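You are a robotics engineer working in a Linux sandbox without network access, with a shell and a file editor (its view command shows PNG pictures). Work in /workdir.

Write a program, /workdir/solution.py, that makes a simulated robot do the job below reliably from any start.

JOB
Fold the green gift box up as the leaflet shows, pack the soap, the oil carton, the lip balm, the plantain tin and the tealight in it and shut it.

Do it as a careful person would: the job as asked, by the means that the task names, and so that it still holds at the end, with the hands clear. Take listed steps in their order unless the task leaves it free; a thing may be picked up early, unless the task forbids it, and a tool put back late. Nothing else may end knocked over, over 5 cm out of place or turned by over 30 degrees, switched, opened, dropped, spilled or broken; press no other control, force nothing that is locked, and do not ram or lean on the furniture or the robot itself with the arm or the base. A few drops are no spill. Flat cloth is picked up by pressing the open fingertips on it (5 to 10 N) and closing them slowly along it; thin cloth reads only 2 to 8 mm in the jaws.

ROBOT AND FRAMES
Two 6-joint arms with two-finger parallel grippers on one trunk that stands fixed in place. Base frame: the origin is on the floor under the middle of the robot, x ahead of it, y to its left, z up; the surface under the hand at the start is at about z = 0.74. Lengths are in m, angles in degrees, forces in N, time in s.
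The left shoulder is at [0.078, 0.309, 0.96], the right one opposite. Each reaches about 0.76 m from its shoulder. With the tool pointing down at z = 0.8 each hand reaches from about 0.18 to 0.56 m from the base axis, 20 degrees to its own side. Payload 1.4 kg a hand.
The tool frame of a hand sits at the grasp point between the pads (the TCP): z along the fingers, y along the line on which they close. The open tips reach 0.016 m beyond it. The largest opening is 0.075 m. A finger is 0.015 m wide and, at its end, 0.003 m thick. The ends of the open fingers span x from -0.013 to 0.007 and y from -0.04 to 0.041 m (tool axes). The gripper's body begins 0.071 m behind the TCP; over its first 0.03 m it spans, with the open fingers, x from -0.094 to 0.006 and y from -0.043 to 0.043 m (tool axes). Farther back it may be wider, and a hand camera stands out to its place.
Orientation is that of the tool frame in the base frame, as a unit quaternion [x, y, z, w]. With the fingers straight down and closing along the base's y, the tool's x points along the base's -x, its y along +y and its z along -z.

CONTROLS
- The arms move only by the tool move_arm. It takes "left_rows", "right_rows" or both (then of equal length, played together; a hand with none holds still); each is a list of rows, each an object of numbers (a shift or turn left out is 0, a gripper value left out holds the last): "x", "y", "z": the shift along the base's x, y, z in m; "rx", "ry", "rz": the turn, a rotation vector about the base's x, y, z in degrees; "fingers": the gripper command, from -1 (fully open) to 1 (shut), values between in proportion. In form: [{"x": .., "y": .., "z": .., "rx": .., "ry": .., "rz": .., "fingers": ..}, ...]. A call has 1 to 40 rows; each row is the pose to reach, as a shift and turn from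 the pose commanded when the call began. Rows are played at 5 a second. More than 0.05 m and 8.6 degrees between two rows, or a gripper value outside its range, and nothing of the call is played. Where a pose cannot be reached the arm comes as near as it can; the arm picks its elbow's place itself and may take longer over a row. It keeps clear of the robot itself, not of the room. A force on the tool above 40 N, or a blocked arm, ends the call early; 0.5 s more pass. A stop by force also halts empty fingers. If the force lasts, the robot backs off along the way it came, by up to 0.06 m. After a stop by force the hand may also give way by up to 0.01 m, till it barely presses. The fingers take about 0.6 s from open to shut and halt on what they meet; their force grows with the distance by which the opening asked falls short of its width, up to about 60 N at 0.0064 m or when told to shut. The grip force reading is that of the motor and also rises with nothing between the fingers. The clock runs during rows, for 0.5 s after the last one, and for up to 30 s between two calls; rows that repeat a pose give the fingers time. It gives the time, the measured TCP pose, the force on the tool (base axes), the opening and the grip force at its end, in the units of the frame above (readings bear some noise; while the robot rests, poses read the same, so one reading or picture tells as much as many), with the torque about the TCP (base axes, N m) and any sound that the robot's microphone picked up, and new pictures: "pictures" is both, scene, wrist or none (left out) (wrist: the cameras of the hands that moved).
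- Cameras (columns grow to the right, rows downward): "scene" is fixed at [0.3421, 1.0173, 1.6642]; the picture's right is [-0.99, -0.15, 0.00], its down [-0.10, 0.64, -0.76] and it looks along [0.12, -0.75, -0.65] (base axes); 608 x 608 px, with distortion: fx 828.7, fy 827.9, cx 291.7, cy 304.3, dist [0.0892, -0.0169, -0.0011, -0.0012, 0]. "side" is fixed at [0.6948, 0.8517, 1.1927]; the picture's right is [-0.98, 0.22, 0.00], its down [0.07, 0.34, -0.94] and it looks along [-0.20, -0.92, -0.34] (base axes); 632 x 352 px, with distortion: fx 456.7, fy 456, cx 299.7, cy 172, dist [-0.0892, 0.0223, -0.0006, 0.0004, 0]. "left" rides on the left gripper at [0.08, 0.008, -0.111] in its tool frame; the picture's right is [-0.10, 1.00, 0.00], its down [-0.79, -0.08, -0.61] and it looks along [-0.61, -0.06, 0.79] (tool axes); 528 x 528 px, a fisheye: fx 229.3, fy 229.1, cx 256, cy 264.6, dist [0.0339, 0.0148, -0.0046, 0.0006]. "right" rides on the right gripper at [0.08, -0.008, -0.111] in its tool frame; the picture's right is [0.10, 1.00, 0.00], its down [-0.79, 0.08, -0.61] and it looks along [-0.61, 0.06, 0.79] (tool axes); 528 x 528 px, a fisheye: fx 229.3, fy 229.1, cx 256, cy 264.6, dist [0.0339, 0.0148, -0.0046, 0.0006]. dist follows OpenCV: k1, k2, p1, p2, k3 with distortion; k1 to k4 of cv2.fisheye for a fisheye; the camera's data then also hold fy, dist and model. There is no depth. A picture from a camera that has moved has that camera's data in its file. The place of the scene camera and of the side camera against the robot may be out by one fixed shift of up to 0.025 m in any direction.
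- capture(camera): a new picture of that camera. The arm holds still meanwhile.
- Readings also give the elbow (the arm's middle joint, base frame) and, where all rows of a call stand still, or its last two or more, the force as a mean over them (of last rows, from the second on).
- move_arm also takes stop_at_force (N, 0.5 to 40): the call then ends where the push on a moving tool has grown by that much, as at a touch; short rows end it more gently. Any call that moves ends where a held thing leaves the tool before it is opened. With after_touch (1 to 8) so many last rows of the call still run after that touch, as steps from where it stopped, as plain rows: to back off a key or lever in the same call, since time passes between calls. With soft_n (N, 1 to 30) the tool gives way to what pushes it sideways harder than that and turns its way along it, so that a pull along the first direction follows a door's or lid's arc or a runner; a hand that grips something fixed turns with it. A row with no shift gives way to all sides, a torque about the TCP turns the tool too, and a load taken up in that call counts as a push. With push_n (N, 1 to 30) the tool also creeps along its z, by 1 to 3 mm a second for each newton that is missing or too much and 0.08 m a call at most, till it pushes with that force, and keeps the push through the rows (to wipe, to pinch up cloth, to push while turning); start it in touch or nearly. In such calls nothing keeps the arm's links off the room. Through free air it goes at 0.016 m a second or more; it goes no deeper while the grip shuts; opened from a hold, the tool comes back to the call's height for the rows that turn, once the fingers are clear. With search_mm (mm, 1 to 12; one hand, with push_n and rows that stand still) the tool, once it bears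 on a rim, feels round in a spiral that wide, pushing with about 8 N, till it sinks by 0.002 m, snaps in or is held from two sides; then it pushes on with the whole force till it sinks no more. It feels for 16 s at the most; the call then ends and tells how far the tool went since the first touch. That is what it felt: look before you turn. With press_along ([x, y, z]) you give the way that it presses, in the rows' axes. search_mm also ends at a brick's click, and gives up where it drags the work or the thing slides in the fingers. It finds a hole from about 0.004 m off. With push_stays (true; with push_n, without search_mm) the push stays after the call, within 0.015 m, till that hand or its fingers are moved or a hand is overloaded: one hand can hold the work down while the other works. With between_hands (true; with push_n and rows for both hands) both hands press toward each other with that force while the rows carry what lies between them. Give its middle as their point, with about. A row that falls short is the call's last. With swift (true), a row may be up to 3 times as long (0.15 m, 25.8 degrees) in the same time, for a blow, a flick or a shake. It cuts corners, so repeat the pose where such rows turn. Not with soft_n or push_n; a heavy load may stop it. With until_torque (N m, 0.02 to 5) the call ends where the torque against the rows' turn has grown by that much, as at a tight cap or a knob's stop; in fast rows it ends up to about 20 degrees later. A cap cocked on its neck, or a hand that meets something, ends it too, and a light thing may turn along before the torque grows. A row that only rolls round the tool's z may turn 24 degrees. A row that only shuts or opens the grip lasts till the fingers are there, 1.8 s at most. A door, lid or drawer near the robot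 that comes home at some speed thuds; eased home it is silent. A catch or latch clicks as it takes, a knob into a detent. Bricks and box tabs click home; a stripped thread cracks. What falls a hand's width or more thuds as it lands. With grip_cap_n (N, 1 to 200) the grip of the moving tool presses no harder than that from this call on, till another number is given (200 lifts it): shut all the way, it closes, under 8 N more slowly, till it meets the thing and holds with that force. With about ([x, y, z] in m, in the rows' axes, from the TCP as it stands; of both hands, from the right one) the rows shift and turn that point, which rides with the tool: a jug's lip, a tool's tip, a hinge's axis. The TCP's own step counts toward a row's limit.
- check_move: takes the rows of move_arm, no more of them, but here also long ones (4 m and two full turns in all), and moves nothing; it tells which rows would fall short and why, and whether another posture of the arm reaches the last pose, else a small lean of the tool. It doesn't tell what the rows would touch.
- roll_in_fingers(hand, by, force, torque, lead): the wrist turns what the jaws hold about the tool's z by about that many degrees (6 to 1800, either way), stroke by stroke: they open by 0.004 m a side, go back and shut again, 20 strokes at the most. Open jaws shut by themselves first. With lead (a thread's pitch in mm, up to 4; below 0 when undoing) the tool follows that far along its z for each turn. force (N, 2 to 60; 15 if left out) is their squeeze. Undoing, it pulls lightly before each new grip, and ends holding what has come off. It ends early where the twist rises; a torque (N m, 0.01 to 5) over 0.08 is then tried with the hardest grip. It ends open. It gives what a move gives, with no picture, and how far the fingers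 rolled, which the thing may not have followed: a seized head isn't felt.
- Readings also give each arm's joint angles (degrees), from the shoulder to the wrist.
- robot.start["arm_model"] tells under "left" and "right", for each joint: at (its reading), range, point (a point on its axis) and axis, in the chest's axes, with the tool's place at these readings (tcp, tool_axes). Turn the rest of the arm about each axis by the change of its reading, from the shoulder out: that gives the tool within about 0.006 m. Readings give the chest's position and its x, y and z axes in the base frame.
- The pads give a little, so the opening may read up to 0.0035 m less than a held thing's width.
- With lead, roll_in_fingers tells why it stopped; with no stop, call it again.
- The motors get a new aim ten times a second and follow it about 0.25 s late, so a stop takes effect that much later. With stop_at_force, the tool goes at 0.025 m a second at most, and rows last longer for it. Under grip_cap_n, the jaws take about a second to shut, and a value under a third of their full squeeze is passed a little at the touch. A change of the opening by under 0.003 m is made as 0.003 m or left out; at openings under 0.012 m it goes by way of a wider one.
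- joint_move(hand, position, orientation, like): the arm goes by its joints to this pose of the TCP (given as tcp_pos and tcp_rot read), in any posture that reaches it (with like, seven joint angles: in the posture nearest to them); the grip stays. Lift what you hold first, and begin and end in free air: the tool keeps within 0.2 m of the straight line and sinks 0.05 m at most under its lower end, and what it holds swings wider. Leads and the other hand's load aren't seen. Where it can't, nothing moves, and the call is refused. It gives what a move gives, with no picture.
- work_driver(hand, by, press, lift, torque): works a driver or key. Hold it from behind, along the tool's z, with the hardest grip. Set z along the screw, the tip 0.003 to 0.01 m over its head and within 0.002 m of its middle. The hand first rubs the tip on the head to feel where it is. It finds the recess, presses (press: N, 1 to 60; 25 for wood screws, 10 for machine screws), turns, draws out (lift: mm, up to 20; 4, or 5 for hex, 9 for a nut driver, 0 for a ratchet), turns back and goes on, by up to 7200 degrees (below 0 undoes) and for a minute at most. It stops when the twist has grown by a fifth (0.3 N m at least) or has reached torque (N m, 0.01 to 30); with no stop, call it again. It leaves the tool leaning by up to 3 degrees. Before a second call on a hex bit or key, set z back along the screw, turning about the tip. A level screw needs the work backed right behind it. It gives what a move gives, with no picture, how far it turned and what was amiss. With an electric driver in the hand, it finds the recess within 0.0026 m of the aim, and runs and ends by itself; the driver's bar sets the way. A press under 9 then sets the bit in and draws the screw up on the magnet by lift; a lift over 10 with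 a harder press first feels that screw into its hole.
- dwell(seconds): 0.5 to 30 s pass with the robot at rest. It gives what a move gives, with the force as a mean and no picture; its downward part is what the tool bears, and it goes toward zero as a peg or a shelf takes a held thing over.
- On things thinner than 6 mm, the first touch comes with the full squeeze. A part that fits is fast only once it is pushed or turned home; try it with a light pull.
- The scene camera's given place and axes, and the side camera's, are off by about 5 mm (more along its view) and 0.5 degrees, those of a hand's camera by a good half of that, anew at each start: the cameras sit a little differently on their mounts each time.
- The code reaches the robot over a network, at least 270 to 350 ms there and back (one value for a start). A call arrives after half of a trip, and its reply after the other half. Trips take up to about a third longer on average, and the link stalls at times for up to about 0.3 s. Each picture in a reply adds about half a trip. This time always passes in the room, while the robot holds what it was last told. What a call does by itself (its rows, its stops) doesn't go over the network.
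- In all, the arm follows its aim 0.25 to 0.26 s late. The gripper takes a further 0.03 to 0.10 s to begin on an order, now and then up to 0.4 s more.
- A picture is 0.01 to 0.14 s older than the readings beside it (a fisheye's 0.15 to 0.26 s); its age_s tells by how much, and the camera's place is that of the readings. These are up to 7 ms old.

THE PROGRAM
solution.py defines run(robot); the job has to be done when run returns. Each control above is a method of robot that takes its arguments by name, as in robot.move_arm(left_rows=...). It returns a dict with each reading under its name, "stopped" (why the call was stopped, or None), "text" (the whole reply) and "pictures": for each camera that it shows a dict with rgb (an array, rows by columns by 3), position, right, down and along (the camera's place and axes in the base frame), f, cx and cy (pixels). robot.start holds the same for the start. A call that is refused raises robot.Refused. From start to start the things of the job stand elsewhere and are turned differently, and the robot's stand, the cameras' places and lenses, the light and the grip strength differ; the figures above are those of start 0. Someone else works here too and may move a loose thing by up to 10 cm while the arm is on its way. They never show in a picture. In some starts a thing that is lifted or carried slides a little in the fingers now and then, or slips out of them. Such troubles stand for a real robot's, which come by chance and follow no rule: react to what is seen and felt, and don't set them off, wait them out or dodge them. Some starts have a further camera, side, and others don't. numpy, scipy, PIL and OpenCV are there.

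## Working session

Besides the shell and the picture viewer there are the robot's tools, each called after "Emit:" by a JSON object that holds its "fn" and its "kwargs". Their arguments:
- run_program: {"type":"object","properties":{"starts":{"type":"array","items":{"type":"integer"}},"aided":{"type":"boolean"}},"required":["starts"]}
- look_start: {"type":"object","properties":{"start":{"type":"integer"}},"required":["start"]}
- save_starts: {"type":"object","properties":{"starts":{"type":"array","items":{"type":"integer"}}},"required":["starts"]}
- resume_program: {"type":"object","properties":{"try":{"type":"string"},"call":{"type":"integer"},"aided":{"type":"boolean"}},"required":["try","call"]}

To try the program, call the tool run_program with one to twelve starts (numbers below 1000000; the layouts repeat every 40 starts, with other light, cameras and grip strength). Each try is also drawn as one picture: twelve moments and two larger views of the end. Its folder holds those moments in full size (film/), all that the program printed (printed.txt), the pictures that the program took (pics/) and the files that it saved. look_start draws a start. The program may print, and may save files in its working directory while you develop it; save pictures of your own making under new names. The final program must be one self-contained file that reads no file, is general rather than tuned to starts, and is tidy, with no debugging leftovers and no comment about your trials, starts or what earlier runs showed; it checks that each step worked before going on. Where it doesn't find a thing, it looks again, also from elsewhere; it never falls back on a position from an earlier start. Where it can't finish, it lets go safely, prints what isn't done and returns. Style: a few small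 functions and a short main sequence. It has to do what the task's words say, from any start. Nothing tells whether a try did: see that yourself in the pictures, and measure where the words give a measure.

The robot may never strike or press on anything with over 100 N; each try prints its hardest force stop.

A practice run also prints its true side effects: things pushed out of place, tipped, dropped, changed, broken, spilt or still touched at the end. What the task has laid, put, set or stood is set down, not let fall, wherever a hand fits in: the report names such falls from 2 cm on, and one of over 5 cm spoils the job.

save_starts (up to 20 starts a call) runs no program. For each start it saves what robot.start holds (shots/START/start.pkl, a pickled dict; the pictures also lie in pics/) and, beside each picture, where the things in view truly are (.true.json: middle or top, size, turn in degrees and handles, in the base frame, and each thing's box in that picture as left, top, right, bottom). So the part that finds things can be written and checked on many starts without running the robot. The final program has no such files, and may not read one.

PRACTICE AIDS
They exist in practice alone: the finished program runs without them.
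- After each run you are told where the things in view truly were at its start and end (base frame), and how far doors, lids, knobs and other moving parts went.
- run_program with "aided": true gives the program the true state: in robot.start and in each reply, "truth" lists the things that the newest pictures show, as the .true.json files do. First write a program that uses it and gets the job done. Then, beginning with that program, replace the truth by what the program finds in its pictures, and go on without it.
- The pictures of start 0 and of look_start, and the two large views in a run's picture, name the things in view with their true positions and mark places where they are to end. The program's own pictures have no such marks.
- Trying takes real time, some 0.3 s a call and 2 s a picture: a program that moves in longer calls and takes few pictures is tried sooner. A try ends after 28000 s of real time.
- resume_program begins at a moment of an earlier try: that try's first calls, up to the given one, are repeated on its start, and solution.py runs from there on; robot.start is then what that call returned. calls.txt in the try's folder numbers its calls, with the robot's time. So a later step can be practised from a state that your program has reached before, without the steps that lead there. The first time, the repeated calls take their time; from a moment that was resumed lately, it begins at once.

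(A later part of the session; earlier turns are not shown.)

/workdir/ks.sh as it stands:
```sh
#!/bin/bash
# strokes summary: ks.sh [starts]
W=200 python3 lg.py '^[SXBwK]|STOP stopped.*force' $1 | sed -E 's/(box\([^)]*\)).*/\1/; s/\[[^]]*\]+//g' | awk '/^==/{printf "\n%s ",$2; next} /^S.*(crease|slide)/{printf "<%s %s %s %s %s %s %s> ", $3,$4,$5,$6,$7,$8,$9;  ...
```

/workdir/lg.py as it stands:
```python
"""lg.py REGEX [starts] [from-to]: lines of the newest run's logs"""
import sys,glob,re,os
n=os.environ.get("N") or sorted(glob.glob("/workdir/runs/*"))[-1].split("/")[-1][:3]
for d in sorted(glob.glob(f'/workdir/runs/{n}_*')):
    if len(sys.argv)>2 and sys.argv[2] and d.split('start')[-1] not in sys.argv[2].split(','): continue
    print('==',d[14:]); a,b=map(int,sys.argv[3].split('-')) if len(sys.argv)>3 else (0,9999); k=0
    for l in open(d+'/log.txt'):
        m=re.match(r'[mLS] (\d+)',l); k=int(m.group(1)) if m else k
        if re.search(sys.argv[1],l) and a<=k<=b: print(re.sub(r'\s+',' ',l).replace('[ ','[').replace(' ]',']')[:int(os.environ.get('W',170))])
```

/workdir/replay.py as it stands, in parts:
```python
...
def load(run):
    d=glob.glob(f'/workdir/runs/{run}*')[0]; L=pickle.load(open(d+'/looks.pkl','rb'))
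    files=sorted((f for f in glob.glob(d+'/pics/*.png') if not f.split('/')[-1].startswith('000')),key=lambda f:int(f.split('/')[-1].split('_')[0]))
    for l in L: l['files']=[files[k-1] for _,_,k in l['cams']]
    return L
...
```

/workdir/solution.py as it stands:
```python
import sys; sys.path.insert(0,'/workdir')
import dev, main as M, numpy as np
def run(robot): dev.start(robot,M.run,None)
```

```bash
cd /workdir; ./ks.sh 55,60,79; W=150 python3 lg.py '^[SNBX]' 41 | sed -E 's/(box\([^)]*\)).*/\1/' | tail -28
```

```text
089_start55 r36s30 0>12; r36s40 11>28; r36s40 28>73; <t191 slide (435 17 19) > l45s20 73>83; <t231 crease near side (435 18 19)> <t252 slide (380 11 20) > l45s10 0>3; l45s10 3>20; l45s10 20>39; [STOP 159 move<squash] l45s-0 39>64; l45s-0 64>82; <t385 crease far side (368 0 21)> <t418 slide (372 4 -1) > [B 285 en")|main.Blocked: the  is not to be seen| ] [B 296 en")|main.Blocked: the  is not to be seen| ] [B 307 en")|main.Blocked: the  is not to be seen| ] [B 314 reach")|main.Failed: the  is out of reach| ] wall 1082 
089_start60 l45s10 0>20; r45s-0 20>40; l45s-0 40>84; <t191 crease far side (326 -31 17)> <t213 slide (400 11 20) > l45s10 0>2; l45s10 2>21; l45s10 21>39; l45s20 39>86; <t332 crease near side (407 23 16)> l45s10 81>81; <t1601 crease far side (418 9 18)> <t1637 slide (369 5 0) > l55s10 -0>10; [STOP 854 move<set_anchor] r55s10 12>12; r46s10 12>27; <t1965 slide (365 2 0) > r46s10 26>71; <t2001 crease top (368 8 -1) > r45s-0 -0>0; r45s-0 0>3; r45s-0 3>5; r45s-0 6>17; r45s-0 14>39; r45s-0 39>93; <t2321 crease far wing (365 34 -2)> <t2351 slide (417 -3 -16) > r45s-0 0>2; r45s-0 2>6; r45s-0 6>15; r45s10 16>37; r45s10 37>88; r45s10 88>88; <t2525 crease near wing (421 -6 -12)> r45s-0 0>0; r45s-0 0>23; r45s-0 23>39; r45s10 39>62; <t2623 crease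 flap (428 12 -15) > <t2650 slide (401 5 0) > wall 3599 
089_start79 l45s10 0>4; l45s10 4>21; l45s-0 21>72; <t158 crease far side (363 30 3)> <t184 slide (404 13 20) > l45s10 0>15; l45s10 15>35; l45s10 35>81; l45s10 81>84; <t298 crease near side (411 26 19)> l45s10 71>85; <t2098 crease far side (433 0 20)> <t2130 slide (371 7 0) > l55s10 -0>6; l55s10 6>15; r55s10 15>46; r46s10 46>75; <t2469 crease top (378 2 -1) > r45s-0 -0>-2; r45s-0 -2>-1; r45s-0 -1>22; r45s-0 22>43; r45s-0 43>93; <t2745 crease far wing (382 28 -5)> <t2774 slide (420 2 -16) > r45s-0 0>-0; r45s-0 -0>2; r45s-0 2>6; r45s-0 6>26; r45s10 27>47; r45s20 46>97; <t2948 crease near wing (419 -2 -11)> r45s-0 0>2; r45s-0 2>5; r45s-0 5>19; r45s-0 19>39; r45s10 40>66; <t3075 crease flap (419 19 -14) > <t3102 slide (400 5 0) > wall 4074 
N plantain tin True (498 248 -80) true(499 252 749 -40 0) 
N tealight False true(547 302 748 76 0) 
N soap True (436 277 50) true(436 279 750 50 0) 
N soap True (496 14 0) true(497 18 753 1 0) 
S 756 t1746 pack soap box(452 2 1)
N oil carton True (470 -495 -4) true(465 -492 751 -4 0) 
N oil carton True (496 -35 2) true(496 -32 754 1 0) 
S 782 t1794 pack oil carton box(452 2 1)
N lip balm True (499 -420 -78) true(499 -420 751 -78 0) 
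N lip balm True (410 -35 2) true(407 -32 754 1 0) 
S 807 t1839 pack lip balm box(452 2 1)
N plantain tin True (499 248 -78) true(499 252 749 -40 0) 
N plantain tin True (388 14 -80) true(389 18 752 -39 0) 
S 833 t1888 pack plantain tin box(452 2 1)
N tealight True (547 299 -80) true(547 302 748 76 0) 
N tealight True (433 17 -84) true(434 20 751 79 0) 
S 858 t1931 pack tealight box(452 2 1)
N soap True (501 13 0) true(497 18 753 1 0) 
N oil carton True (504 -36 2) true(496 -32 754 1 0) 
N oil carton True (499 -35 2) true(496 -32 754 1 0) 
N oil carton True (510 -32 -3) true(510 -28 754 -2 0) 
N oil carton True (510 -31 -2) true(510 -28 754 -2 0) 
N oil carton True (501 -31 2) true(497 -29 754 1 0) 
S 910 t2024 pack oil carton box(452 2 1)
N lip balm True (409 -35 2) true(408 -32 754 1 0) 
N plantain tin True (388 14 -76) true(390 17 752 -39 0) 
N tealight True (432 16 -72) true(435 20 751 79 0) 
S 972 t2138 tuck_lid [445. 0. 0.] box(450 8 1)
```

```bash
cd /workdir; W=170 python3 lg.py '.' 41 834-910 | cut -c1-150; W=600 python3 lg.py 'REACH|out of reach, app' 65,23 | head -8
```

```text
== 089_start41
m 834 t1892 move<travel l (94 306 74) e(9 -7 -1) w75 g0 
L 837 take<bring l 229 d[-0.9 -1.6 -0.1] err [0.3 -0.4 0.4 2.9 -1.7 2.9] BAD top:76/90 inner:93/89 lid:20/16 nfe:83/90 fs:93/89 
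N tealight True (547 299 -80) true(547 302 748 76 0) 
m 838 t1898 move<take l (98 296 29) e(4 1 0) w58 g0 
m 839 t1899 settle<take l (102 298 28) e(-0 -1 1) w58 g0 
m 840 t1901 move<take l (100 298 4) e(2 -1 -1) w58 g0 
m 841 t1902 settle<take l (101 296 1) e(0 1 2) w58 g0 
m 842 t1905 move<take l (101 296 2) e(0 1 1) w37 g13 
m 843 t1907 move<take l (101 296 28) e(1 1 5) w37 g13 
m 844 t1911 move<travel l (-23 17 72) e(9 -1 1) w37 g12 
L 847 bring<pack l 241 d[-0. -2.5 0.1] err [0.4 -0.1 0.5 2.5 -1.2 3.2] BAD top:76/90 inner:93/89 lid:20/16 nfe:83/90 fs:94/89 fw:95/90 
m 848 t1916 move<bring l (-22 17 33) e(5 -0 1) w37 g13 
m 849 t1917 settle<bring l (-16 16 33) e(-1 0 1) w37 g13 
m 850 t1919 move<bring l (-20 19 9) e(3 -2 2) w37 g12 
m 851 t1920 settle<bring l (-17 17 10) e(-1 -1 1) w37 g12 
m 852 t1921 move<bring l (-18 18 3) e(1 -2 1) w37 g12 
m 853 t1924 move<bring l (-16 17 69) e(-1 -1 4) w47 g0 
m 854 t1926 move<bring l (-17 18 71) e(-0 -1 2) w75 g0 
L 857 bring<pack l 224 d[-0.4 -2.3 0.] err [0.3 0. 0.5 2.4 -1.3 3.1] BAD top:76/90 inner:93/89 lid:20/16 nfe:82/90 fs:94/89 fw:94/90 
N tealight True (433 17 -84) true(434 20 751 79 0) 
S 858 t1931 pack tealight box(452 2 1) nbe=86 nw=86 ns=89 back=46 lid=16 nfe=90 flap=61 inner=89 top=90 front=89 ffe=90 fs=89 fw=90 fbe=86 
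m 859 t1935 move<travel l (-164 454 204) e(2 0 -0) w75 g0 
m 860 t1940 move<travel l (-86 5 119) e(14 -3 4) w75 g0 
L 863 pack_things l 375 d[-0.3 -2.5 0.1] err [0.5 -0.1 0.5 2.5 -1.1 3.1] BAD top:76/90 inner:93/89 nfe:83/90 fs:94/89 
N soap True (501 13 0) true(497 18 753 1 0) 
N oil carton True (504 -36 2) true(496 -32 754 1 0) 
m 864 t1949 move<travel l (-163 456 204) e(2 -1 -0) w75 g0 
m 865 t1955 move<travel r (41 -36 68) e(12 0 5) w75 g0 
L 868 take<bring r 257 d[0.1 -2.9 0.4] err [0.3 -0.2 0.7 -0.1 2.4 -2.4] BAD top:76/90 inner:93/89 lid:20/16 nfe:83/90 fs:94/89 
N oil carton True (499 -35 2) true(496 -32 754 1 0) 
m 869 t1960 move<take r (39 -34 25) e(8 -1 7) w35 g0 
m 870 t1962 settle<take r (46 -37 29) e(1 2 3) w35 g0 
m 871 t1963 move<take r (48 -36 8) e(-0 1 -2) w35 g0 
m 872 t1965 settle<take r (48 -34 5) e(-1 -1 1) w35 g0 
m 873 t1967 move<take r (50 -34 5) e(-2 -1 1) w23 g13 
m 874 t1968 move<take r (46 -36 28) e(1 1 8) w23 g13 
m 875 t1971 move<travel r (47 -36 174) e(-1 4 -101) w7 g0 STOP stopped in row 6 (right hand): the held thing 
m 876 t1973 move<travel r (41 -31 87) e(5 -0 -13) w0 g0 
L 880 bring<pack r 276 d[-0.1 -2.9 0.5] err [-0.1 -0.1 0.6 -0.3 2.4 -2.4] BAD top:76/90 inner:93/89 lid:21/16 ns:85/89 nfe:83/90 fs:93/89 
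m 881 t1980 move<bring r (42 -30 68) e(3 -1 5) w75 g0 
L 884 bring<pack r 255 d[-1. -2.9 0.4] err [-0. -0.2 0.6 0. 2.4 -2.4] BAD top:76/90 inner:93/89 lid:21/16 ns:84/89 nfe:83/90 
N oil carton True (510 -32 -3) true(510 -28 754 -2 0) 
m 886 t1988 move<travel r (59 -33 62) e(-0 1 11) w75 g0 
L 889 take<bring r 230 d[-0.4 -2.7 0.5] err [0.3 -0. 0.5 0.1 2.5 -2.3] BAD top:76/90 inner:93/89 lid:21/16 ns:83/89 nfe:82/90 
N oil carton True (510 -31 -2) true(510 -28 754 -2 0) 
m 890 t1994 move<take r (51 -33 23) e(7 1 9) w35 g0 
m 891 t1995 settle<take r (66 -30 36) e(-7 -2 -4) w35 g0 
m 892 t1997 move<take r (58 -34 8) e(0 2 -2) w35 g0 
m 893 t1998 settle<take r (57 -30 4) e(1 -2 2) w35 g0 
m 894 t2000 move<take r (58 -31 3) e(1 -1 2) w23 g14 
m 895 t2002 move<take r (56 -31 28) e(2 -0 8) w23 g14 
m 896 t2005 move<travel r (38 -34 70) e(7 2 3) w23 g14 
L 899 bring<pack r 264 d[-0.3 -2.8 0.4] err [-0.1 -0.1 0.4 0. 2.4 -2.3] BAD top:76/90 inner:93/89 lid:21/16 ns:83/89 nfe:82/90 fw:94/90 
m 900 t2010 move<bring r (46 -33 33) e(1 2 1) w23 g15 
m 901 t2011 settle<bring r (46 -31 32) e(1 -0 2) w23 g15 
m 902 t2013 move<bring r (45 -32 9) e(3 1 2) w23 g14 
m 903 t2014 settle<bring r (49 -34 8) e(-1 2 3) w23 g14 
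m 904 t2015 move<bring r (48 -34 5) e(-1 2 -1) w23 g15 
m 905 t2018 move<bring r (48 -35 67) e(-1 3 6) w32 g0 
m 906 t2020 move<bring r (49 -34 76) e(-2 2 -2) w75 g0 
L 909 bring<pack r 259 d[-0.7 -2.8 0.4] err [0.2 0. 0.5 0.1 2.3 -2.4] BAD top:76/90 inner:93/89 lid:21/16 ns:83/89 nfe:82/90 ffe:86/90 fw:94/90 
N oil carton True (501 -31 2) true(497 -29 754 1 0) 
S 910 t2024 pack oil carton box(452 2 1) nbe=86 nw=86 ns=89 back=46 lid=16 nfe=90 flap=61 inner=89 top=90 front=89 ffe=90 fs=89 fw=90 fbe=86 
N lip balm True (409 -35 2) true(408 -32 754 1 0) 
N plantain tin True (388 14 -76) true(390 17 752 -39 0) 
N tealight True (432 16 -72) true(435 20 751 79 0) 
== 089_start23
m 146 t306 move<pin r (-58 -144 5) e(8 4 -2) w0 g43 REACH 8.6, 5.3] 
right hand out of reach, approached as far as the arm can: row 10 (row 10: the arm would meet the robot's body; 
m 185 t409 move<pin l (-62 142 3) e(12 -2 -0) w0 g42 REACH 93.2, -0.3] 
left hand out of reach, approached as far as the arm can: row 12 (row 12: the arm would meet the robot's body; 
m 694 t1497 move<travel l (-207 188 126) e(15 -1 -53) w75 g0 REACH 92.3, 99.0] 
left hand out of reach, approached as far as the arm can: row 29 (row 29: the arm would meet the robot's body; 
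m 698 t1502 move<take l (-200 184 124) e(7 2 -95) w68 g0 REACH 2, 92.3, 99.0] 
```

```bash
cd /workdir; W=170 python3 lg.py '^[mLSB]' 55 195-300 | cut -c1-150 | grep -v 'settle<\|squash\|prise' | tail -60
```

```text
S 212 t479 turn_ear far front ear box(372 4 0) ns=82 ffe=82 fs=84 fbe=-9 
m 213 t483 move<travel r (48 -182 77) e(2 2 3) w0 g40 
L 216 approach<pin r 312 d[2.2 -3. -0.4] err [0.1 -0.4 1.2 -3.3 1.1 1.7] BAD ffe:91/82 
m 217 t491 move<pin r (46 -183 2) e(4 3 0) w0 g41 
m 218 t496 move<travel l (-112 111 71) e(6 -4 3) w55 g0 
L 221 approach<swing_panel l 258 d[2.2 -3.2 -0.4] err [0.1 0.3 0.2 2.3 1.8 -0.1] BAD ffe:91/82 
m 222 t506 move<swing_panel l (-91 100 27) e(-1 -3 3) w2 g19 nfe=21 
m 223 t513 move<swing_panel l (-85 26 30) e(-2 6 1) w2 g19 nfe=150 
m 224 t517 move<swing_panel l (-62 62 78) e(-3 1 -0) w20 g0 nfe=82 
L 227 turn_ear<run_step l 231 d[1.5 -3.1 -0.2] err [0.2 0.8 0.1 2.1 2. -0.4] BAD ffe:91/82 
m 228 t525 move<travel l (-98 451 206) e(4 -1 -2) w75 g0 
m 229 t527 move<rise r (54 -179 63) e(-4 -1 -0) w0 g40 
m 230 t531 move<travel r (-95 -452 206) e(5 0 -2) w75 g0 
S 231 t532 turn_ear near front ear box(372 4 0) ns=82 nfe=82 ffe=82 fs=84 fbe=-9 
m 232 t537 move<travel l (-7 139 77) e(7 1 3) w0 g43 
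L 235 approach<pin l 300 d[1.4 -3.8 -0.2] err [0.1 0.4 0.3 2.1 1.4 -0.2] BAD ffe:91/82 
m 236 t544 move<pin l (-7 139 -1) e(7 1 4) w0 g44 
m 237 t551 move<travel r (114 -107 73) e(2 0 0) w55 g0 
L 240 approach<swing_panel r 235 d[1.7 -3.7 -0.1] err [-0.1 -0.2 1.3 -3.1 1.2 2.] BAD ffe:91/82 
m 241 t560 move<swing_panel r (111 -101 29) e(-0 2 -1) w2 g17 fbe=-11 
m 242 t567 move<swing_panel r (85 -29 31) e(2 -3 -0) w2 g17 fbe=148 
m 243 t571 move<swing_panel r (65 -63 73) e(1 -0 5) w20 g0 box(371 4 -1) fbe=82 
L 246 turn_ear<run_step r 251 d[1.5 -3.2 0.5] err [-0.1 -0.2 1.4 -3.2 1.4 1.4] BAD ffe:91/82 
m 247 t578 move<travel r (-87 -450 208) e(0 -3 -4) w75 g0 
m 248 t581 move<rise l (5 134 66) e(-5 5 -3) w0 g43 
m 249 t585 move<travel l (-95 451 205) e(1 -1 -1) w75 g0 
S 250 t586 turn_ear far back ear box(371 4 -1) ns=82 nfe=82 ffe=82 fs=85 fbe=82 
m 251 t591 move<travel l (45 134 80) e(5 6 -0) w0 g41 
L 254 approach<pin l 257 d[1.8 -4. 0.6] err [0.3 0.3 0.4 2.1 1.6 -0.1] BAD ffe:91/82 
m 255 t598 move<pin l (43 138 -1) e(7 2 3) w0 g41 
m 256 t603 move<travel r (-111 -101 72) e(3 2 3) w55 g0 
L 259 approach<swing_panel r 234 d[1.8 -3.4 0.3] err [-0.1 -0.7 1.2 -3. 1.5 1.4] BAD ffe:91/82 
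m 260 t612 move<swing_panel r (-85 -94 31) e(-1 -0 0) w2 g19 nbe=31 
m 261 t619 move<swing_panel r (-85 -30 32) e(-2 -2 -0) w2 g19 nbe=150 
m 262 t623 move<swing_panel r (-73 -61 78) e(-1 -2 -0) w20 g0 nbe=82 
L 265 turn_ear<run_step r 220 d[1. -3.4 0.3] err [-0.1 -0.5 1.3 -3.3 1.7 1.5] BAD nbe:88/82 ffe:91/82 
m 266 t631 move<travel r (-87 -453 205) e(3 0 -1) w75 g0 
m 267 t634 move<rise l (52 135 63) e(-1 5 -0) w0 g40 
m 268 t638 move<travel l (-100 453 203) e(4 -4 1) w75 g0 
S 269 t639 turn_ear near back ear box(371 4 -1) nbe=82 ns=82 nfe=82 ffe=82 fs=85 fbe=81 
L 270 recheck<clear_way - 198 d[1.2 -2.8 0.2] err BAD nbe:88/82 ffe:91/82 
S 271 t643 clear_way [array([377., 0., 0.]), array([460., 0., 0.])] box(371 4 -1) nbe=82 ns=82 nfe=82 ffe=82 fs=85 fbe=81 
m 272 t648 move<travel l (-26 128 69) e(6 0 1) w75 g0 
L 275 approach<next_stroke l 276 d[1.2 -3.1 0.3] err [-0. 0.3 0.2 2.2 1.4 -0.3] BAD nbe:88/82 ffe:91/82 
m 281 t670 move<stroke l (-24 140 27) e(4 -6 -1) w75 g0 box(323 21 -25) tilt26 ffe=60 fs=79 
m 282 t672 move<stroke l (-15 132 75) e(-5 -4 -1) w75 g0 box(117 236 -115) tilt153 heard: thud 
B 285 kdir/main.py", line 752, in look| raise Blocked("the box is not to be seen")|main.Blocked: the box is not to be seen| 
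m 286 t689 move<back_off l (-22 132 73) e(2 -4 1) w75 g0 box(119 237 -115) tilt152 
m 287 t692 move<rise l (-15 128 136) e(-5 -0 -2) w75 g0 tilt152 
m 288 t693 move<back_off r (-86 -456 210) e(0 3 -6) w75 g0 tilt152 
m 289 t695 move<rise r (-69 -466 259) e(-16 13 5) w75 g0 tilt152 
m 290 t699 move<travel l (-99 450 205) e(3 -1 -1) w75 g0 tilt152 
m 291 t701 move<travel r (-88 -453 204) e(3 0 0) w75 g0 tilt152 
L 292 back_off<run_step - 0 d[163.2 -326.1 102.3] err BAD nbe:88/82 fs:87/79 ffe:91/60 tilt152 
m 293 t719 move<travel l (95 1 72) e(7 -3 3) w40 g0 tilt152 
B 296 kdir/main.py", line 752, in look| raise Blocked("the box is not to be seen")|main.Blocked: the box is not to be seen| 
m 297 t737 move<back_off l (96 1 71) e(6 -2 4) w55 g0 tilt152 
m 298 t739 move<rise l (106 -7 136) e(-2 8 -1) w55 g0 tilt152 
m 299 t740 move<back_off r (76 -354 203) e(3 -0 1) w75 g0 tilt152 
m 300 t742 move<rise r (98 -363 259) e(-16 14 5) w75 g0 tilt152 
```

```bash
cd /workdir; W=170 python3 lg.py '^[mLSB]' 55 274-283; ls runs/089_start55 runs/089_start55/film; cat runs/089_start55/printed.txt | head; python3 - <<'E'
import pickle
L=pickle.load(open('/workdir/runs/089_start55/looks.pkl','rb'))
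print(L[-8]['before'][0]['table_edge'])
E
cat /tmp/t2.py
```

```text
== 089_start55
L 275 approach<next_stroke l 276 d[1.2 -3.1 0.3] err [-0. 0.3 0.2 2.2 1.4 -0.3] BAD nbe:88/82 ffe:91/82 
m 276 t653 move<prise l (-24 144 11) e(4 -3 2) w71 g0 
m 277 t655 settle<prise l (-18 142 15) e(-2 -1 -2) w71 g0 
m 278 t658 move<prise l (-29 136 -3) e(9 -5 5) w71 g0 tilt11 
m 279 t664 move<prise l (-29 135 -3) e(9 -3 5) w68 g11 tilt11 
m 280 t667 move<prise l (-30 119 18) e(10 2 9) w44 g0 box(364 3 -4) tilt9 
m 281 t670 move<stroke l (-24 140 27) e(4 -6 -1) w75 g0 box(323 21 -25) tilt26 ffe=60 fs=79 
m 282 t672 move<stroke l (-15 132 75) e(-5 -4 -1) w75 g0 box(117 236 -115) tilt153 heard: thud 
B 285 kdir/main.py", line 752, in look| raise Blocked("the box is not to be seen")|main.Blocked: the box is not to be seen| 
runs/089_start55:
calls.txt
cell.pkl
film
film.png
log.txt
looks.pkl
pics
printed.txt
solution.py

runs/089_start55/film:
00_0s.png
01_58s.png
02_105s.png
03_188s.png
04_258s.png
05_376s.png
06_416s.png
07_519s.png
08_593s.png
09_701s.png
10_771s.png
11_829s.png
Stopped because the box is out of reach. Not done: locking the front wall, folding the lid, packing, shutting.
352.0124220171573
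import sys; sys.path.insert(0,'/workdir')
import main as M, numpy as np
np.set_printoptions(precision=1,suppress=True,linewidth=220)
def mk(spot,angles={},edge=0):
    c=M.Cell.__new__(M.Cell); c.spot=np.array(spot,float); c.angles={**dict.fromkeys(list(M.PANELS)[1:],0.),**angles}; c.things=[]; c.table_edge=edge; return c
def top(c,name,lean=45):
    f=M.strokes(c,name); return '%3.0f%s%+03d:%d'%(f[0][0],'lr'[f[0][1].hand>0],f[0][1].style[0][3],f[0][1].style[1]) if f else '   -   '
import json
LAY=[]
for s in range(40):
    T={}
    for c in ('scene','left','right','side'):
        try:
            for t in json.load(open(f'/workdir/shots/{s}/pics/000_{c}.true.json'))['things']: T[t['name']]=t
        except FileNotFoundError: pass
    LAY.append(T)
SPOT=[(T['green gift box']['centre'][0]*1e3,T['green gift box']['centre'][1]*1e3,T['green gift box']['yaw']%360-180) for T in LAY]
```

```bash
cd /workdir; cat src/1_base.py
```

```text
"""Folds the green gift box, packs five things in it and shuts it.

Lengths are in mm, angles in degrees, forces in N. The box's frame has its origin under the middle
of its floor, u along the front wall and v toward it. A panel's angle is 0 where it lies flat.
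"""
import math
import re
from collections import namedtuple
from contextlib import suppress
from functools import lru_cache, partial
from itertools import product

import cv2
import numpy as np
from scipy.ndimage import map_coordinates
from scipy.spatial.transform import Rotation

TABLE = 740.0


class Failed(Exception):
    """A step could not be done."""


class Blocked(Failed):
    """A move ended early."""


# ---------------------------------------------------------------- geometry

def sin(a):
    return math.sin(math.radians(a))


def cos(a):
    return math.cos(math.radians(a))


def atan(y, x):
    return math.degrees(math.atan2(y, x))


def rx(a):
    c, s = cos(a), sin(a)
    return np.array([[1, 0, 0], [0, c, -s], [0, s, c]])


def ry(a):
    c, s = cos(a), sin(a)
    return np.array([[c, 0, s], [0, 1, 0], [-s, 0, c]])


def rz(a):
    c, s = cos(a), sin(a)
    return np.array([[c, -s, 0], [s, c, 0], [0, 0, 1]])


def pose(position, turn=np.eye(3)):
    T = np.eye(4)
    T[:3, :3], T[:3, 3] = turn, position
    return T


def nudge(six):
    """The pose of a shift and a rotation vector."""
    return pose(six[:3], Rotation.from_rotvec(six[3:], degrees=True).as_matrix())


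def between(A, B):
    """The shift and the rotation vector that lead from pose A to pose B."""
    turn = Rotation.from_matrix(B[:3, :3] @ A[:3, :3].T)
    return np.r_[B[:3, 3] - A[:3, 3], turn.as_rotvec(degrees=True)]


def line(A, B, step, turn, least=1):
    """Evenly spaced poses after A up to B."""
    d = between(A, B)
    n = int(max(np.linalg.norm(d[:3]) / step, np.linalg.norm(d[3:]) / turn, least - 1)) + 1
    parts = [nudge(d * k / n) for k in range(1, n + 1)]
    return [pose(A[:3, 3] + P[:3, 3], P[:3, :3] @ A[:3, :3]) for P in parts]


def carry(T, points):
    return np.asarray(points) @ T[:3, :3].T + T[:3, 3]


def on_table(x, y, yaw):
    return pose([x, y, TABLE], rz(yaw))


# ---------------------------------------------------------------- the arms' geometry

LEFT, RIGHT = -1, 1
NAME = {LEFT: "left", RIGHT: "right"}
DOWN = np.diag([-1.0, 1, -1])
LOWEST = np.array([-148, -88, 2, -88, 2, -118.0])
HIGHEST = np.array([173, 118, 175, 88, 178, 118.0])
WRIST_TO_TCP = np.array([44, 0, 166.3])
TIP = np.array([-2, 0, 16.0])


def shoulder(hand):
    return np.array([60, -300 * hand, 960.0])


def links(hand, q):
    """The frames of an arm's links; the last is the tool's."""
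    base = rz(hand * q[0])
    upper = pose(shoulder(hand) + base @ [20, 0, 0], base @ ry(q[1]))
    lower = upper @ pose([0, 0, 264], ry(q[2] - 90))
    pitch = lower @ pose([245, 0, 60], ry(q[3] - 90))
    wrist = pitch @ pose([0, 0, -74], rx(hand * (90 - q[4])))
    tool = wrist @ pose([0, 0, 0], rz(-hand * q[5]) @ DOWN) @ pose(WRIST_TO_TCP)
    return pose(shoulder(hand), base), upper, lower, pitch, wrist, tool


def tool_at(hand, q):
    return links(hand, q)[-1]


def joints_for(hand, T):
    """The joint angles for a tool pose, and how far they are from the arm's limits."""
    w = carry(T, -WRIST_TO_TCP) - shoulder(hand)
    heading = atan(w[1], w[0])
    M = rz(-heading) @ T[:3, :3] @ DOWN
    pitch, swing = atan(M[0, 2], M[2, 2]), atan(-M[1, 2], np.hypot(M[0, 2], M[2, 2]))
    r, z = np.hypot(w[0], w[1]) - 20 + 74 * sin(pitch), w[2] + 74 * cos(pitch)
    a, b, span = 264, np.hypot(245, 60), np.hypot(r, z)
    fold = math.degrees(math.acos(max(-1, min((span ** 2 - a * a - b * b) / (2 * a * b), 1))))
    lift, elbow = atan(r, z) - atan(b * sin(fold), a + b * cos(fold)), fold + atan(60, 245)
    q = np.array([hand * heading, lift, elbow, pitch + 180 - lift - elbow, 90 - hand * swing,
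                  -hand * atan(M[1, 0], M[1, 1])])
    return q, min((q - LOWEST).min(), (HIGHEST - q).min(), a + b - span)


def base_shift(hand, error):
    """The shift of an arm that goes with errors in its joints, as it reads true amid its work space."""
    middle = pose([390, -260 * hand, 820], DOWN)
    return pose((middle - tool_at(hand, joints_for(hand, middle)[0] + error))[:3, 3])


def torques(hand, q, load):
    """The joint torques that put a force and a moment on the tool."""
    F = links(hand, q)
    axes = hand * F[0][:3, 2], F[1][:3, 1], F[2][:3, 1], F[3][:3, 1], -hand * F[4][:3, 0], -hand * F[4][:3, 2]
    levers = F[5][:3, 3] - np.array([F[k][:3, 3] for k in (0, 1, 2, 3, 4, 4)])
    return np.c_[np.cross(axes, levers), axes] @ load


# ---------------------------------------------------------------- the blank

CARD = 2.8
Panel = namedtuple("Panel", "parent hinge out outline")


def lay_out():
    """The flat blank: each panel's parent, a point on its crease, its way from there, its outline."""
    def across(parent, v, out, half):
        return Panel(parent, (0, v), out, np.array(half + [(-a, b) for a, b in half[::-1]]))

    panels = {
        "floor": across(None, 0, 90, [(101.5, 66.5), (101.5, -66.5)]),
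        "front": across("floor", 66.5, 90, [(100.3, 115.5), (100.3, 66.5)]),
        "top": across("front", 115.5, 90, [(97.5, 122.4), (97.5, 115.5)]),
        "inner": across("top", 122.4, 90, [(37, 169.5), (38, 172.5), (71, 172.5), (72, 169.5),
                                           (94.6, 169.5), (97.5, 122.4)]),
        "back": across("floor", -66.5, -90, [(100.3, -66.5), (100.3, -115.7)]),
        "lid": across("back", -115.7, -90, [(97, -115.7), (97, -238.6)]),
        "flap": across("lid", -238.6, -90, [(90.5, -238.6), (79.8, -276)]),
    }
    for g, end in ((-1, "near"), (1, "far")):
        for name, parent, hinge, out, outline in (
            ("side", "floor", (101.5, 0), 90 - 90 * g,
             [(101.5, 63.2), (149.1, 63.2), (149.1, -63.2), (101.5, -63.2)]),
            ("front ear", end + " side", (101.5, 63.2), 90,
             [(103, 123.3), (137.7, 123.3), (147.3, 103), (147.4, 63.2), (103, 63.2)]),
            ("back ear", end + " side", (101.5, -63.2), -90,
             [(103, -63.2), (147.4, -63.2), (147.3, -97), (138, -117.1), (103, -117.1)]),
            ("wing", "lid", (97, -190), 90 - 90 * g,
             [(97, -119.8), (110.6, -125.8), (120.8, -136.4), (130.4, -151.7), (136.9, -167),
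              (136.9, -213), (97, -229)]),
        ):
            panels[f"{end} {name}"] = Panel(parent, (g * hinge[0], hinge[1]), out,
                                            np.array(outline)[::g] * [g, 1])
    return panels


PANELS = lay_out()
INDEX = {name: k for k, name in enumerate(PANELS)}


@lru_cache(1000)
def bend(name, angle):
    panel = PANELS[name]
    turn, hinge = rz(panel.out) @ ry(-angle) @ rz(-panel.out), np.array([*panel.hinge, CARD / 2])
    return pose(hinge - turn @ hinge, turn)


def panel_poses(angles):
    """Where the panels are in the box's frame, as moves from their places in the flat blank."""
    poses = [np.eye(4)]
    for name, panel in list(PANELS.items())[1:]:
        poses.append(poses[INDEX[panel.parent]] @ bend(name, angles.get(name, 0)))
    return np.array(poses)


def with_children(names):
    found = set(names)
    for name, panel in PANELS.items():
        if panel.parent in found:
            found.add(name)
    return sorted(INDEX[name] for name in found)


def sides_of(outline):
    """The start, the run and the outward normal of each side of a clockwise outline."""
    runs = np.roll(outline, -1, 0) - outline
    return zip(outline, runs, runs[:, ::-1] * [-1, 1] / np.linalg.norm(runs, axis=1)[:, None])


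def edge_points(step=4):
    rows = [(*(start + run * (i + 0.5) / n), 0, *normal, 0, k)
            for k, panel in enumerate(PANELS.values()) for start, run, normal in sides_of(panel.outline)
            for n in [int(np.linalg.norm(run) / step)] if n > 1 for i in range(n)]
    rows = np.array(rows)
    return rows[:, :3], rows[:, 3:6], rows[:, 6].astype(int)


def bounds(outline):
    """The planes round a panel as rows (normal, distance); its two faces come first."""
    hull = cv2.convexHull(np.float32(outline), clockwise=True)[:, 0]
    rim = [(*normal, 0, normal @ start) for start, _, normal in sides_of(hull)]
    return np.array([(0, 0, 1, CARD), (0, 0, -1, 0), *rim])


EDGE, EDGE_NORMAL, EDGE_PANEL = edge_points()
BOUNDS = [bounds(panel.outline) for panel in PANELS.values()]


def place(poses, panels, points):
    """Points of the flat blank, each carried by the pose of its panel."""
    return np.einsum("nij,nj->ni", poses[panels, :3, :3], points) + poses[panels, :3, 3]
```

```bash
cd /workdir; sed -n '1,3p' runs/089_start23/calls.txt | cut -c1-300; grep -n '^ *69[48]\b' runs/089_start23/calls.txt | cut -c1-600; grep -n '^ *75[12]\b\|^ *76[05]\b' runs/089_start65/calls.txt | cut -c1-500; grep -A3 '^m 694\|^m 698' runs/089_start23/log.txt | cut -c1-300;  grep -A3 '^m 752' runs/089_start65/log.txt | cut -c1-300; grep -h -A2 REACH runs/08[5-9]*/log.txt | grep 'out of reach' | sed -E 's/row [0-9]+//g' | cut -c1-130 | sort | uniq -c | sort -rn | head; grep -h REACH runs/08[5-9]*/log.txt | awk '{print $4,$5}' | sort | uniq -c
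```

```text
1 3.9 s move_arm
2 6.3 s move_arm
3 6.5 s capture
694:694 1497.8 s move_arm
698:698 1502.4 s move_arm
751:751 1735.0 s dwell
752:752 1738.9 s move_arm
760:760 1754.2 s move_arm
765:765 1761.8 s move_arm
m 694 t1497 move<travel l (-207 188 126) e(15 -1 -53) w75 g0   REACH  92.3, 99.0]
left_elbow: [0.0061, 0.3289, 1.2109]
left hand out of reach, approached as far as the arm can: row 29 (row 29: the arm would meet the robot's body;
L 697 take<bring l 292 d[-1.  -1.6  0.3] err [-0.9  0.   0.7 -0.1 -3.   2.1] BAD top:75/95 inner:94/84 lid:20/15 fs:93/90 fbe:83/87  
--
m 698 t1502 move<take l (-200 184 124) e(7 2 -95) w68 g0   REACH 2, 92.3, 99.0]
left_elbow: [0.007, 0.328, 1.2121]
left hand out of reach, approached as far as the arm can: row 1 (row 1: the arm would meet the robot's body; s
m 699 t1503 settle<take l (-200 184 124) e(7 2 -95) w60 g0   REACH 2, 92.4, 99.1]
m 752 t1738 move<travel l (170 148 218) e(-74 191 -145) w75 g0   REACH , 85.8, 18.4]
left_elbow: [0.3041, 0.2431, 1.089]
left hand out of reach, approached as far as the arm can: row 11 (row 11: the arm can't take that pose from th
B 752  "/workdir/main.py", line 603, in play|    raise Blocked(reply["stopped"] or "out of reach")|main.Blocked: out of reach|
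     13 left hand out of reach, approached as far as the arm can:  (: the arm would meet the robot's body;
      7 right hand out of reach, approached as far as the arm can:  (: the arm would meet the robot's body;
      4 left hand out of reach, approached as far as the arm can:  (: the arm would meet the robot's body; s
      1 right hand out of reach, approached as far as the arm can:  (: the arm would meet the robot's body; s
      1 right hand out of reach, approached as far as the arm can:  (: the arm can't take that pose from th
      1 left hand out of reach, approached as far as the arm can:  (: the arm can't take that pose from this
      1 left hand out of reach, approached as far as the arm can:  (: the arm can't take that pose from th
     10 move<pin l
      8 move<pin r
      1 move<take l
      7 move<travel l
      1 move<travel r
      1 settle<take l
```

```bash
cd /workdir; W=130 python3 lg.py '^[SXBw]' 60,79 | sed -E 's/(box\([^)]*\)).*/\1/' | awk '/^S/{printf "%s %s %s %s | ", $3,$4,$5,$6; next} {print "\n" $0}' | cut -c1-900
```

```text
== 089_start60
t73 clear_way [array([400, 10, | t191 crease far side | t213 slide [400 10 | t332 crease near side | t1601 crease far side | t1613 clear_way [array([370, 0, | t1637 slide [370 0 | t1697 turn_ear far front | t1749 turn_ear near front | t1804 turn_ear far back | t1857 turn_ear near back | t1861 clear_way [array([370, 0, | t1965 slide [370 0 | t2001 crease top box(368 | t2055 raise_wall front box(371 | t2136 lock_front box(377 23 | t2140 clear_way [array([370, 0, | t2321 crease far wing | t2351 slide [420 0 | t2525 crease near wing | t2623 crease flap box(428 | t2650 slide [400 0 | t2706 raise_wall back box(404 | t2764 stand_back [400 0 | t2811 pack soap box(403 | t2861 pack oil carton | t2908 pack lip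 balm | t2956 pack plantain tin | t2999 pack tealight box(403 | t3124 tuck_lid [400 0 | 
wall 3599 

== 089_start79
t69 clear_way [array([400, 10, | t158 crease far side | t184 slide [400 10 | t298 crease near side | t2098 crease far side | t2106 clear_way [array([370, 0, | t2130 slide [370 0 | t2191 turn_ear far front | t2244 turn_ear near front | t2299 turn_ear far back | t2352 turn_ear near back | t2357 clear_way [array([370, 0, | t2469 crease top box(378 | t2523 raise_wall front box(382 | t2602 lock_front box(386 15 | t2608 clear_way [array([370, 0, | t2745 crease far wing | t2774 slide [420 0 | t2948 crease near wing | t3075 crease flap box(419 | t3102 slide [400 0 | t3158 raise_wall back box(402 | t3216 stand_back [400 0 | t3268 pack soap box(401 | t3319 pack oil carton | t3366 pack lip balm | t3414 pack plantain tin | t3458 pack tealight box(403 | t3521 pack oil carton | t3635 tuck_lid [400 0 | 
wall 4074 
```

```bash
cd /workdir; N=089 W=160 python3 lg.py '^[mLSKB]' 60 125-150 | cut -c1-160; N=089 W=160 python3 lg.py '^[LKB]' 60 150-760 | cut -c1-120 | tail -5; N=089 W=160 python3 lg.py '^[LKB]' 79 | cut -c1-120 | awk 'NR>18 && NR<32'; grep -c . runs/089_start60/log.txt
```

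```text
== 089_start60
m 125 t278 settle<set_anchor l (-111 37 12) e(-4 2 -1) w75 g0 
m 126 t281 move<set_anchor l (-117 42 2) e(3 -1 1) w75 g0 
m 127 t285 move<squash l (-103 50 17) e(24 -3 -10) w45 g7 box(409 21 17) ns=67 
m 129 t289 move<stroke l (-120 43 26) e(7 -1 -0) w75 g0 box(411 23 17) ns=40 
m 130 t291 move<stroke l (-116 36 69) e(1 5 -2) w75 g0 
L 133 stroke<next_stroke l 395 d[0.3 -4. -0.7] err [-1. 0.9 0.2 0.8 -2. 1.6] 
K near side l lean45 sway10 21->39 true 40 
m 134 t296 move<travel l (-115 4 69) e(2 -3 1) w75 g0 
L 137 approach<next_stroke l 386 d[0.2 -4. -0.7] err [-0.7 0.7 0.3 0.9 -1.9 1.5] 
m 138 t301 move<set_anchor l (-108 6 8) e(3 -5 3) w75 g0 
m 139 t303 settle<set_anchor l (-106 3 9) e(0 -3 2) w75 g0 
m 140 t305 move<set_anchor l (-111 7 2) e(6 -5 1) w75 g0 
m 141 t310 move<squash l (-76 7 6) e(3 -7 2) w19 g9 box(410 23 16) nbe=-18 ns=143 nfe=-18 
m 143 t326 move<stroke l (-113 4 26) e(8 -2 0) w75 g0 box(407 23 16) nbe=-7 ns=86 nfe=-7 
m 144 t327 move<stroke l (-115 -4 71) e(-0 4 -3) w75 g0 
L 147 stroke<next_stroke l 385 d[0.5 -3.9 -0.1] err [-1. 0.8 0.2 1. -1.9 1.7] 
K near side l lean45 sway20 39->86 true 86 
S 148 t332 crease near side box(407 23 16) nbe=-7 ns=86 fs=83 nfe=-7 
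m 149 t337 move<travel l (114 23 62) e(1 -3 8) w75 g0 
K far side l lean45 sway10 81->81 true 86 
L 740 recheck<clear_way - 272 d[-0. -4.2 -0.8] err BAD fs:81/86 ffe:-0/-9 fbe:1/-9 
L 745 approach<slide l 388 d[0. -4.3 -0.8] err [-0.9 0.6 0.1 1.3 -2.1 1.7] BAD ffe:-0/-9 fbe:1/-9 
L 752 slide<run_step l 452 d[0.4 -3.3 -0.] err [-1.2 0.8 0.1 1.1 -1.9 1.7] BAD ffe:-2/-9 fbe:-0/-9 
L 758 approach<pin r 520 d[1. -2.9 -0.1] err [0.1 -0.3 0.2 0.7 0.6 2.2] BAD ffe:-5/-9 fbe:-3/-9 
L 88 slide<run_step l 405 d[0.2 -3.5 0.1] err [0.5 0.1 0.3 1.6 1.6 3.1] 
L 93 approach<next_stroke l 432 d[0. -3.5 0.1] err [-0. 0.2 0.1 1.6 1.6 2.5] 
L 103 stroke<next_stroke l 429 d[-0.5 -3.4 -0.1] err [-0.1 0.4 -0. 1.7 1.6 2.6] 
K near side l lean45 sway10 0->15 true 14 
L 113 stroke<next_stroke l 409 d[-0.7 -3.5 0.2] err [-0.1 0.3 -0. 1.8 1.5 2.3] 
K near side l lean45 sway10 15->35 true 34 
L 123 stroke<next_stroke l 387 d[-1. -3.8 0.1] err [-0. 0.3 -0.2 2. 1.6 2.6] 
K near side l lean45 sway10 35->81 true 80 
L 133 stroke<next_stroke l 407 d[-1.3 -4.8 0.] err [0. 0.2 -0.2 2. 1.7 2.5] 
K near side l lean45 sway10 81->84 true 82 
L 138 approach<next_stroke l 388 d[-0.6 -4.7 -0.1] err [0.5 -0.1 0.1 2.1 1.5 3.1] 
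L 983 stroke<next_stroke l 421 d[-0.9 -4.1 0.3] err [0.5 -0.1 0.1 2. 1.6 2.9] 
K far side l lean45 sway10 71->85 true 84 
1283
```

```bash
cd /workdir; N=089 W=160 python3 lg.py '^[mLSKB]' 60 149-735 | cut -c1-130 | awk 'NR<8 || NR%100==0 || NR>578' ; N=089 W=160 python3 lg.py '^[mLSKB]' 79 136-980 | cut -c1-130 | awk 'NR<9 || NR%200==0 || NR>838'
```

```text
== 089_start60
m 149 t337 move<travel l (114 23 62) e(1 -3 8) w75 g0 
L 152 approach<next_stroke l 369 d[0.8 -3.7 -0.2] err [-0.5 0.4 0.1 1. -2.4 2.] 
m 153 t343 move<set_anchor l (81 25 7) e(4 -4 4) w75 g0 
m 154 t344 settle<set_anchor l (83 20 8) e(0 0 3) w75 g0 
m 155 t347 move<set_anchor l (81 20 1) e(3 0 2) w75 g0 
m 156 t351 move<squash l (54 20 18) e(3 1 -5) w30 g5 box(409 23 16) ffe=-25 fbe=-24 fs=145 STOP stopped in row 16 (left hand): the
m 249 t547 move<squash l (58 17 20) e(-2 2 -6) w30 g5 STOP stopped in row 5 (left hand): the held thing 
m 349 t763 move<squash l (59 14 20) e(-3 5 -7) w30 g5 STOP stopped in row 5 (left hand): the held thing 
m 449 t978 move<squash l (59 11 20) e(-4 8 -6) w30 g6 STOP stopped in row 5 (left hand): the held thing 
m 549 t1195 move<squash l (59 8 20) e(-5 11 -6) w30 g5 STOP stopped in row 5 (left hand): the held thing 
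m 649 t1408 move<squash l (58 6 20) e(-4 13 -7) w30 g5 STOP stopped in row 5 (left hand): the held thing 
m 728 t1575 move<squash l (57 5 20) e(-4 14 -6) w30 g5 STOP stopped in row 5 (left hand): the held thing 
m 729 t1578 move<squash l (54 6 13) e(-1 14 0) w29 g2 
m 731 t1594 move<stroke l (93 15 26) e(-10 2 -1) w75 g0 box(418 9 18) ffe=-9 fbe=-9 fs=86 
m 732 t1595 move<stroke l (131 9 72) e(-19 6 -4) w75 g0 
== 089_start79
L 138 approach<next_stroke l 388 d[-0.6 -4.7 -0.1] err [0.5 -0.1 0.1 2.1 1.5 3.1] 
m 139 t309 move<set_anchor l (83 24 6) e(4 -3 5) w75 g0 
m 140 t310 settle<set_anchor l (86 19 11) e(-1 1 -0) w75 g0 
m 141 t312 move<set_anchor l (83 22 -2) e(3 -1 5) w75 g0 
m 142 t317 move<squash l (57 22 14) e(2 -1 -1) w31 g2 ffe=-22 fbe=-22 fs=143 STOP stopped in row 16 (left hand): the held thing 
m 143 t319 move<squash l (56 21 14) e(2 -0 -1) w29 g2 ffe=-27 fbe=-27 STOP stopped in row 5 (left hand): the held thing 
m 144 t321 move<squash l (57 21 14) e(2 -1 -1) w29 g3 STOP stopped in row 5 (left hand): the held thing 
m 336 t724 move<squash l (68 13 15) e(-11 3 -2) w29 g2 STOP stopped in row 5 (left hand): the held thing 
m 536 t1147 move<squash l (70 8 15) e(-15 8 -2) w29 g2 STOP stopped in row 5 (left hand): the held thing 
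m 736 t1572 move<squash l (70 3 15) e(-16 13 -2) w29 g2 STOP stopped in row 5 (left hand): the held thing 
m 936 t2000 move<squash l (68 -1 15) e(-16 17 -1) w29 g2 STOP stopped in row 5 (left hand): the held thing 
m 975 t2083 move<squash l (69 -2 16) e(-17 17 -3) w29 g2 STOP stopped in row 5 (left hand): the held thing 
m 976 t2085 move<squash l (69 -2 15) e(-17 18 -2) w29 g3 STOP stopped in row 5 (left hand): the held thing 
m 977 t2087 move<squash l (68 -1 16) e(-16 17 -3) w29 g2 STOP stopped in row 5 (left hand): the arm was blo 
m 978 t2089 move<stroke l (78 -3 33) e(-10 -2 -18) w74 g0 box(432 1 21) ffe=-14 fbe=-14 fs=84 
m 979 t2092 move<stroke l (127 13 64) e(-15 3 3) w75 g0 box(433 0 20) 
```

```bash
cd /workdir; head -c 1800 coll.py; ls -la old | head -20; grep -l check_move runs/*/solution.py | head; grep -h -B0 -A2 'REACH' runs/08[5-9]*/log.txt | grep -v '^--' | paste - - - | grep body | awk '{print $4,$5,$6,$7,$8,$9,$10,$11}' | sort | uniq | head -30
```

```text
import numpy as np
from kin import *
def capsules(h,q):
    F=frames(h,q); P=lambda k,p:(F[k]@[*p,1])[:3]
    return np.array([[P(1,(0,0,0)),P(2,(0,0,0))],[P(2,(0.03,0,0.06)),P(3,(0,0,0))],[P(3,(0,0,0)),P(4,(0,0,0))],
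      [P(4,(0,0,0)),P(5,(-0.044,0,-0.10))],[P(5,(-0.044,-0.03,-0.075)),P(5,(-0.044,0.03,-0.075))],
      [P(5,(-0.04,0.04,-0.05)),P(5,(0,0.04,0.005))],[P(5,(-0.04,-0.04,-0.05)),P(5,(0,-0.04,0.005))],[P(5,(-0.03,0,-0.13)),P(5,(0.085,0,-0.115))]])
S=np.linspace(0,1,9)[:,None]
def pts(C): return C[:,None,0]*(1-S)+C[:,None,1]*S
def gaps(ql,qr):
    a,b=pts(capsules('left',ql)),pts(capsules('right',qr))
    return np.linalg.norm(a[:,None,:,None]-b[None,:,None],axis=-1).min((2,3))
RAD=np.array([.04,.04,.045,.04,.05,.02,.02,.02])
def gap(ql,qr): return (gaps(ql,qr)-RAD[:,None]-RAD).min()
if __name__=='__main__':
    import pickle,re
    from scipy.optimize import least_squares
    D_=pickle.load(open('runs/011_start3/probe.pkl','rb')); hit=[];free=[];body=[]
    for C,ql,path,t in D_:
        m=re.search(r'\(row (\d+): ([^;)]*)',t); k=int(m.group(1))-1 if m else 40
        if m and 'other' in m.group(2) and k>0: hit.append(gaps(ql,ik('right',path[k])[0]))
        if m and 'body' in m.group(2) and k>0: body.append(path[k])
        for j in range(k-2,0,-8): free.append(gaps(ql,ik('right',path[j])[0]))
    hit,free=np.array(hit),np.array(free)
    g=lambda G,r:(G-r[:,None]-r).min((1,2))
    r=least_squares(lambda r:np.r_[g(hit,r),np.minimum(g(free,r),0)*.5,(r-RAD)*.1],RAD).x
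    print(r.round(3),len(hit),np.percentile(g(hit,r),[0,10,50,90,100]).round(3),np.percentile(g(free,r),[0,1,5]).round(3))
    import collections; print(collections.Counter([tuple(int(x) for x in np.unravel_index((G-r[:,None]-r).argmin(),(8,8))) for G in hit]))
    for T in body[:14]:
        c=total 8
drwxr-xr-x  2 agent agent 4096 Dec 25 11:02 .
drwxr-xr-x 10 agent agent 4096 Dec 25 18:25 ..
runs/003_start3/solution.py
runs/011_start3/solution.py
move<pin l (-58 143 4) e(8 -3 -1)
move<pin l (-58 143 5) e(8 -3 -2)
move<pin l (-58 144 4) e(8 -4 -1)
move<pin l (-59 143 4) e(9 -3 -1)
move<pin l (-59 145 2) e(9 -5 0)
move<pin l (-61 143 3) e(11 -3 -0)
move<pin l (-61 145 5) e(11 -5 -2)
move<pin l (-62 142 1) e(12 -2 2)
move<pin l (-62 142 3) e(12 -2 -0)
move<pin l (-62 144 2) e(12 -4 1)
move<pin r (-57 -145 5) e(7 5 -2)
move<pin r (-58 -144 5) e(8 4 -2)
move<pin r (-58 -144 5) e(8 4 -3)
move<pin r (-59 -145 5) e(9 4 -2)
move<pin r (-60 -145 3) e(10 5 -0)
move<pin r (-60 -145 4) e(10 5 -1)
move<pin r (-61 -142 5) e(11 2 -2)
move<pin r (-61 -147 3) e(11 7 -0)
move<take l (-200 184 124) e(7 2 -95)
move<travel l (-206 198 114) e(14 -12 -41)
move<travel l (-207 188 126) e(15 -1 -53)
move<travel l (-207 197 114) e(14 -11 -41)
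move<travel l (-207 199 114) e(14 -13 -41)
move<travel l (-208 199 114) e(15 -13 -41)
settle<take l (-200 184 124) e(7 2 -95)
```

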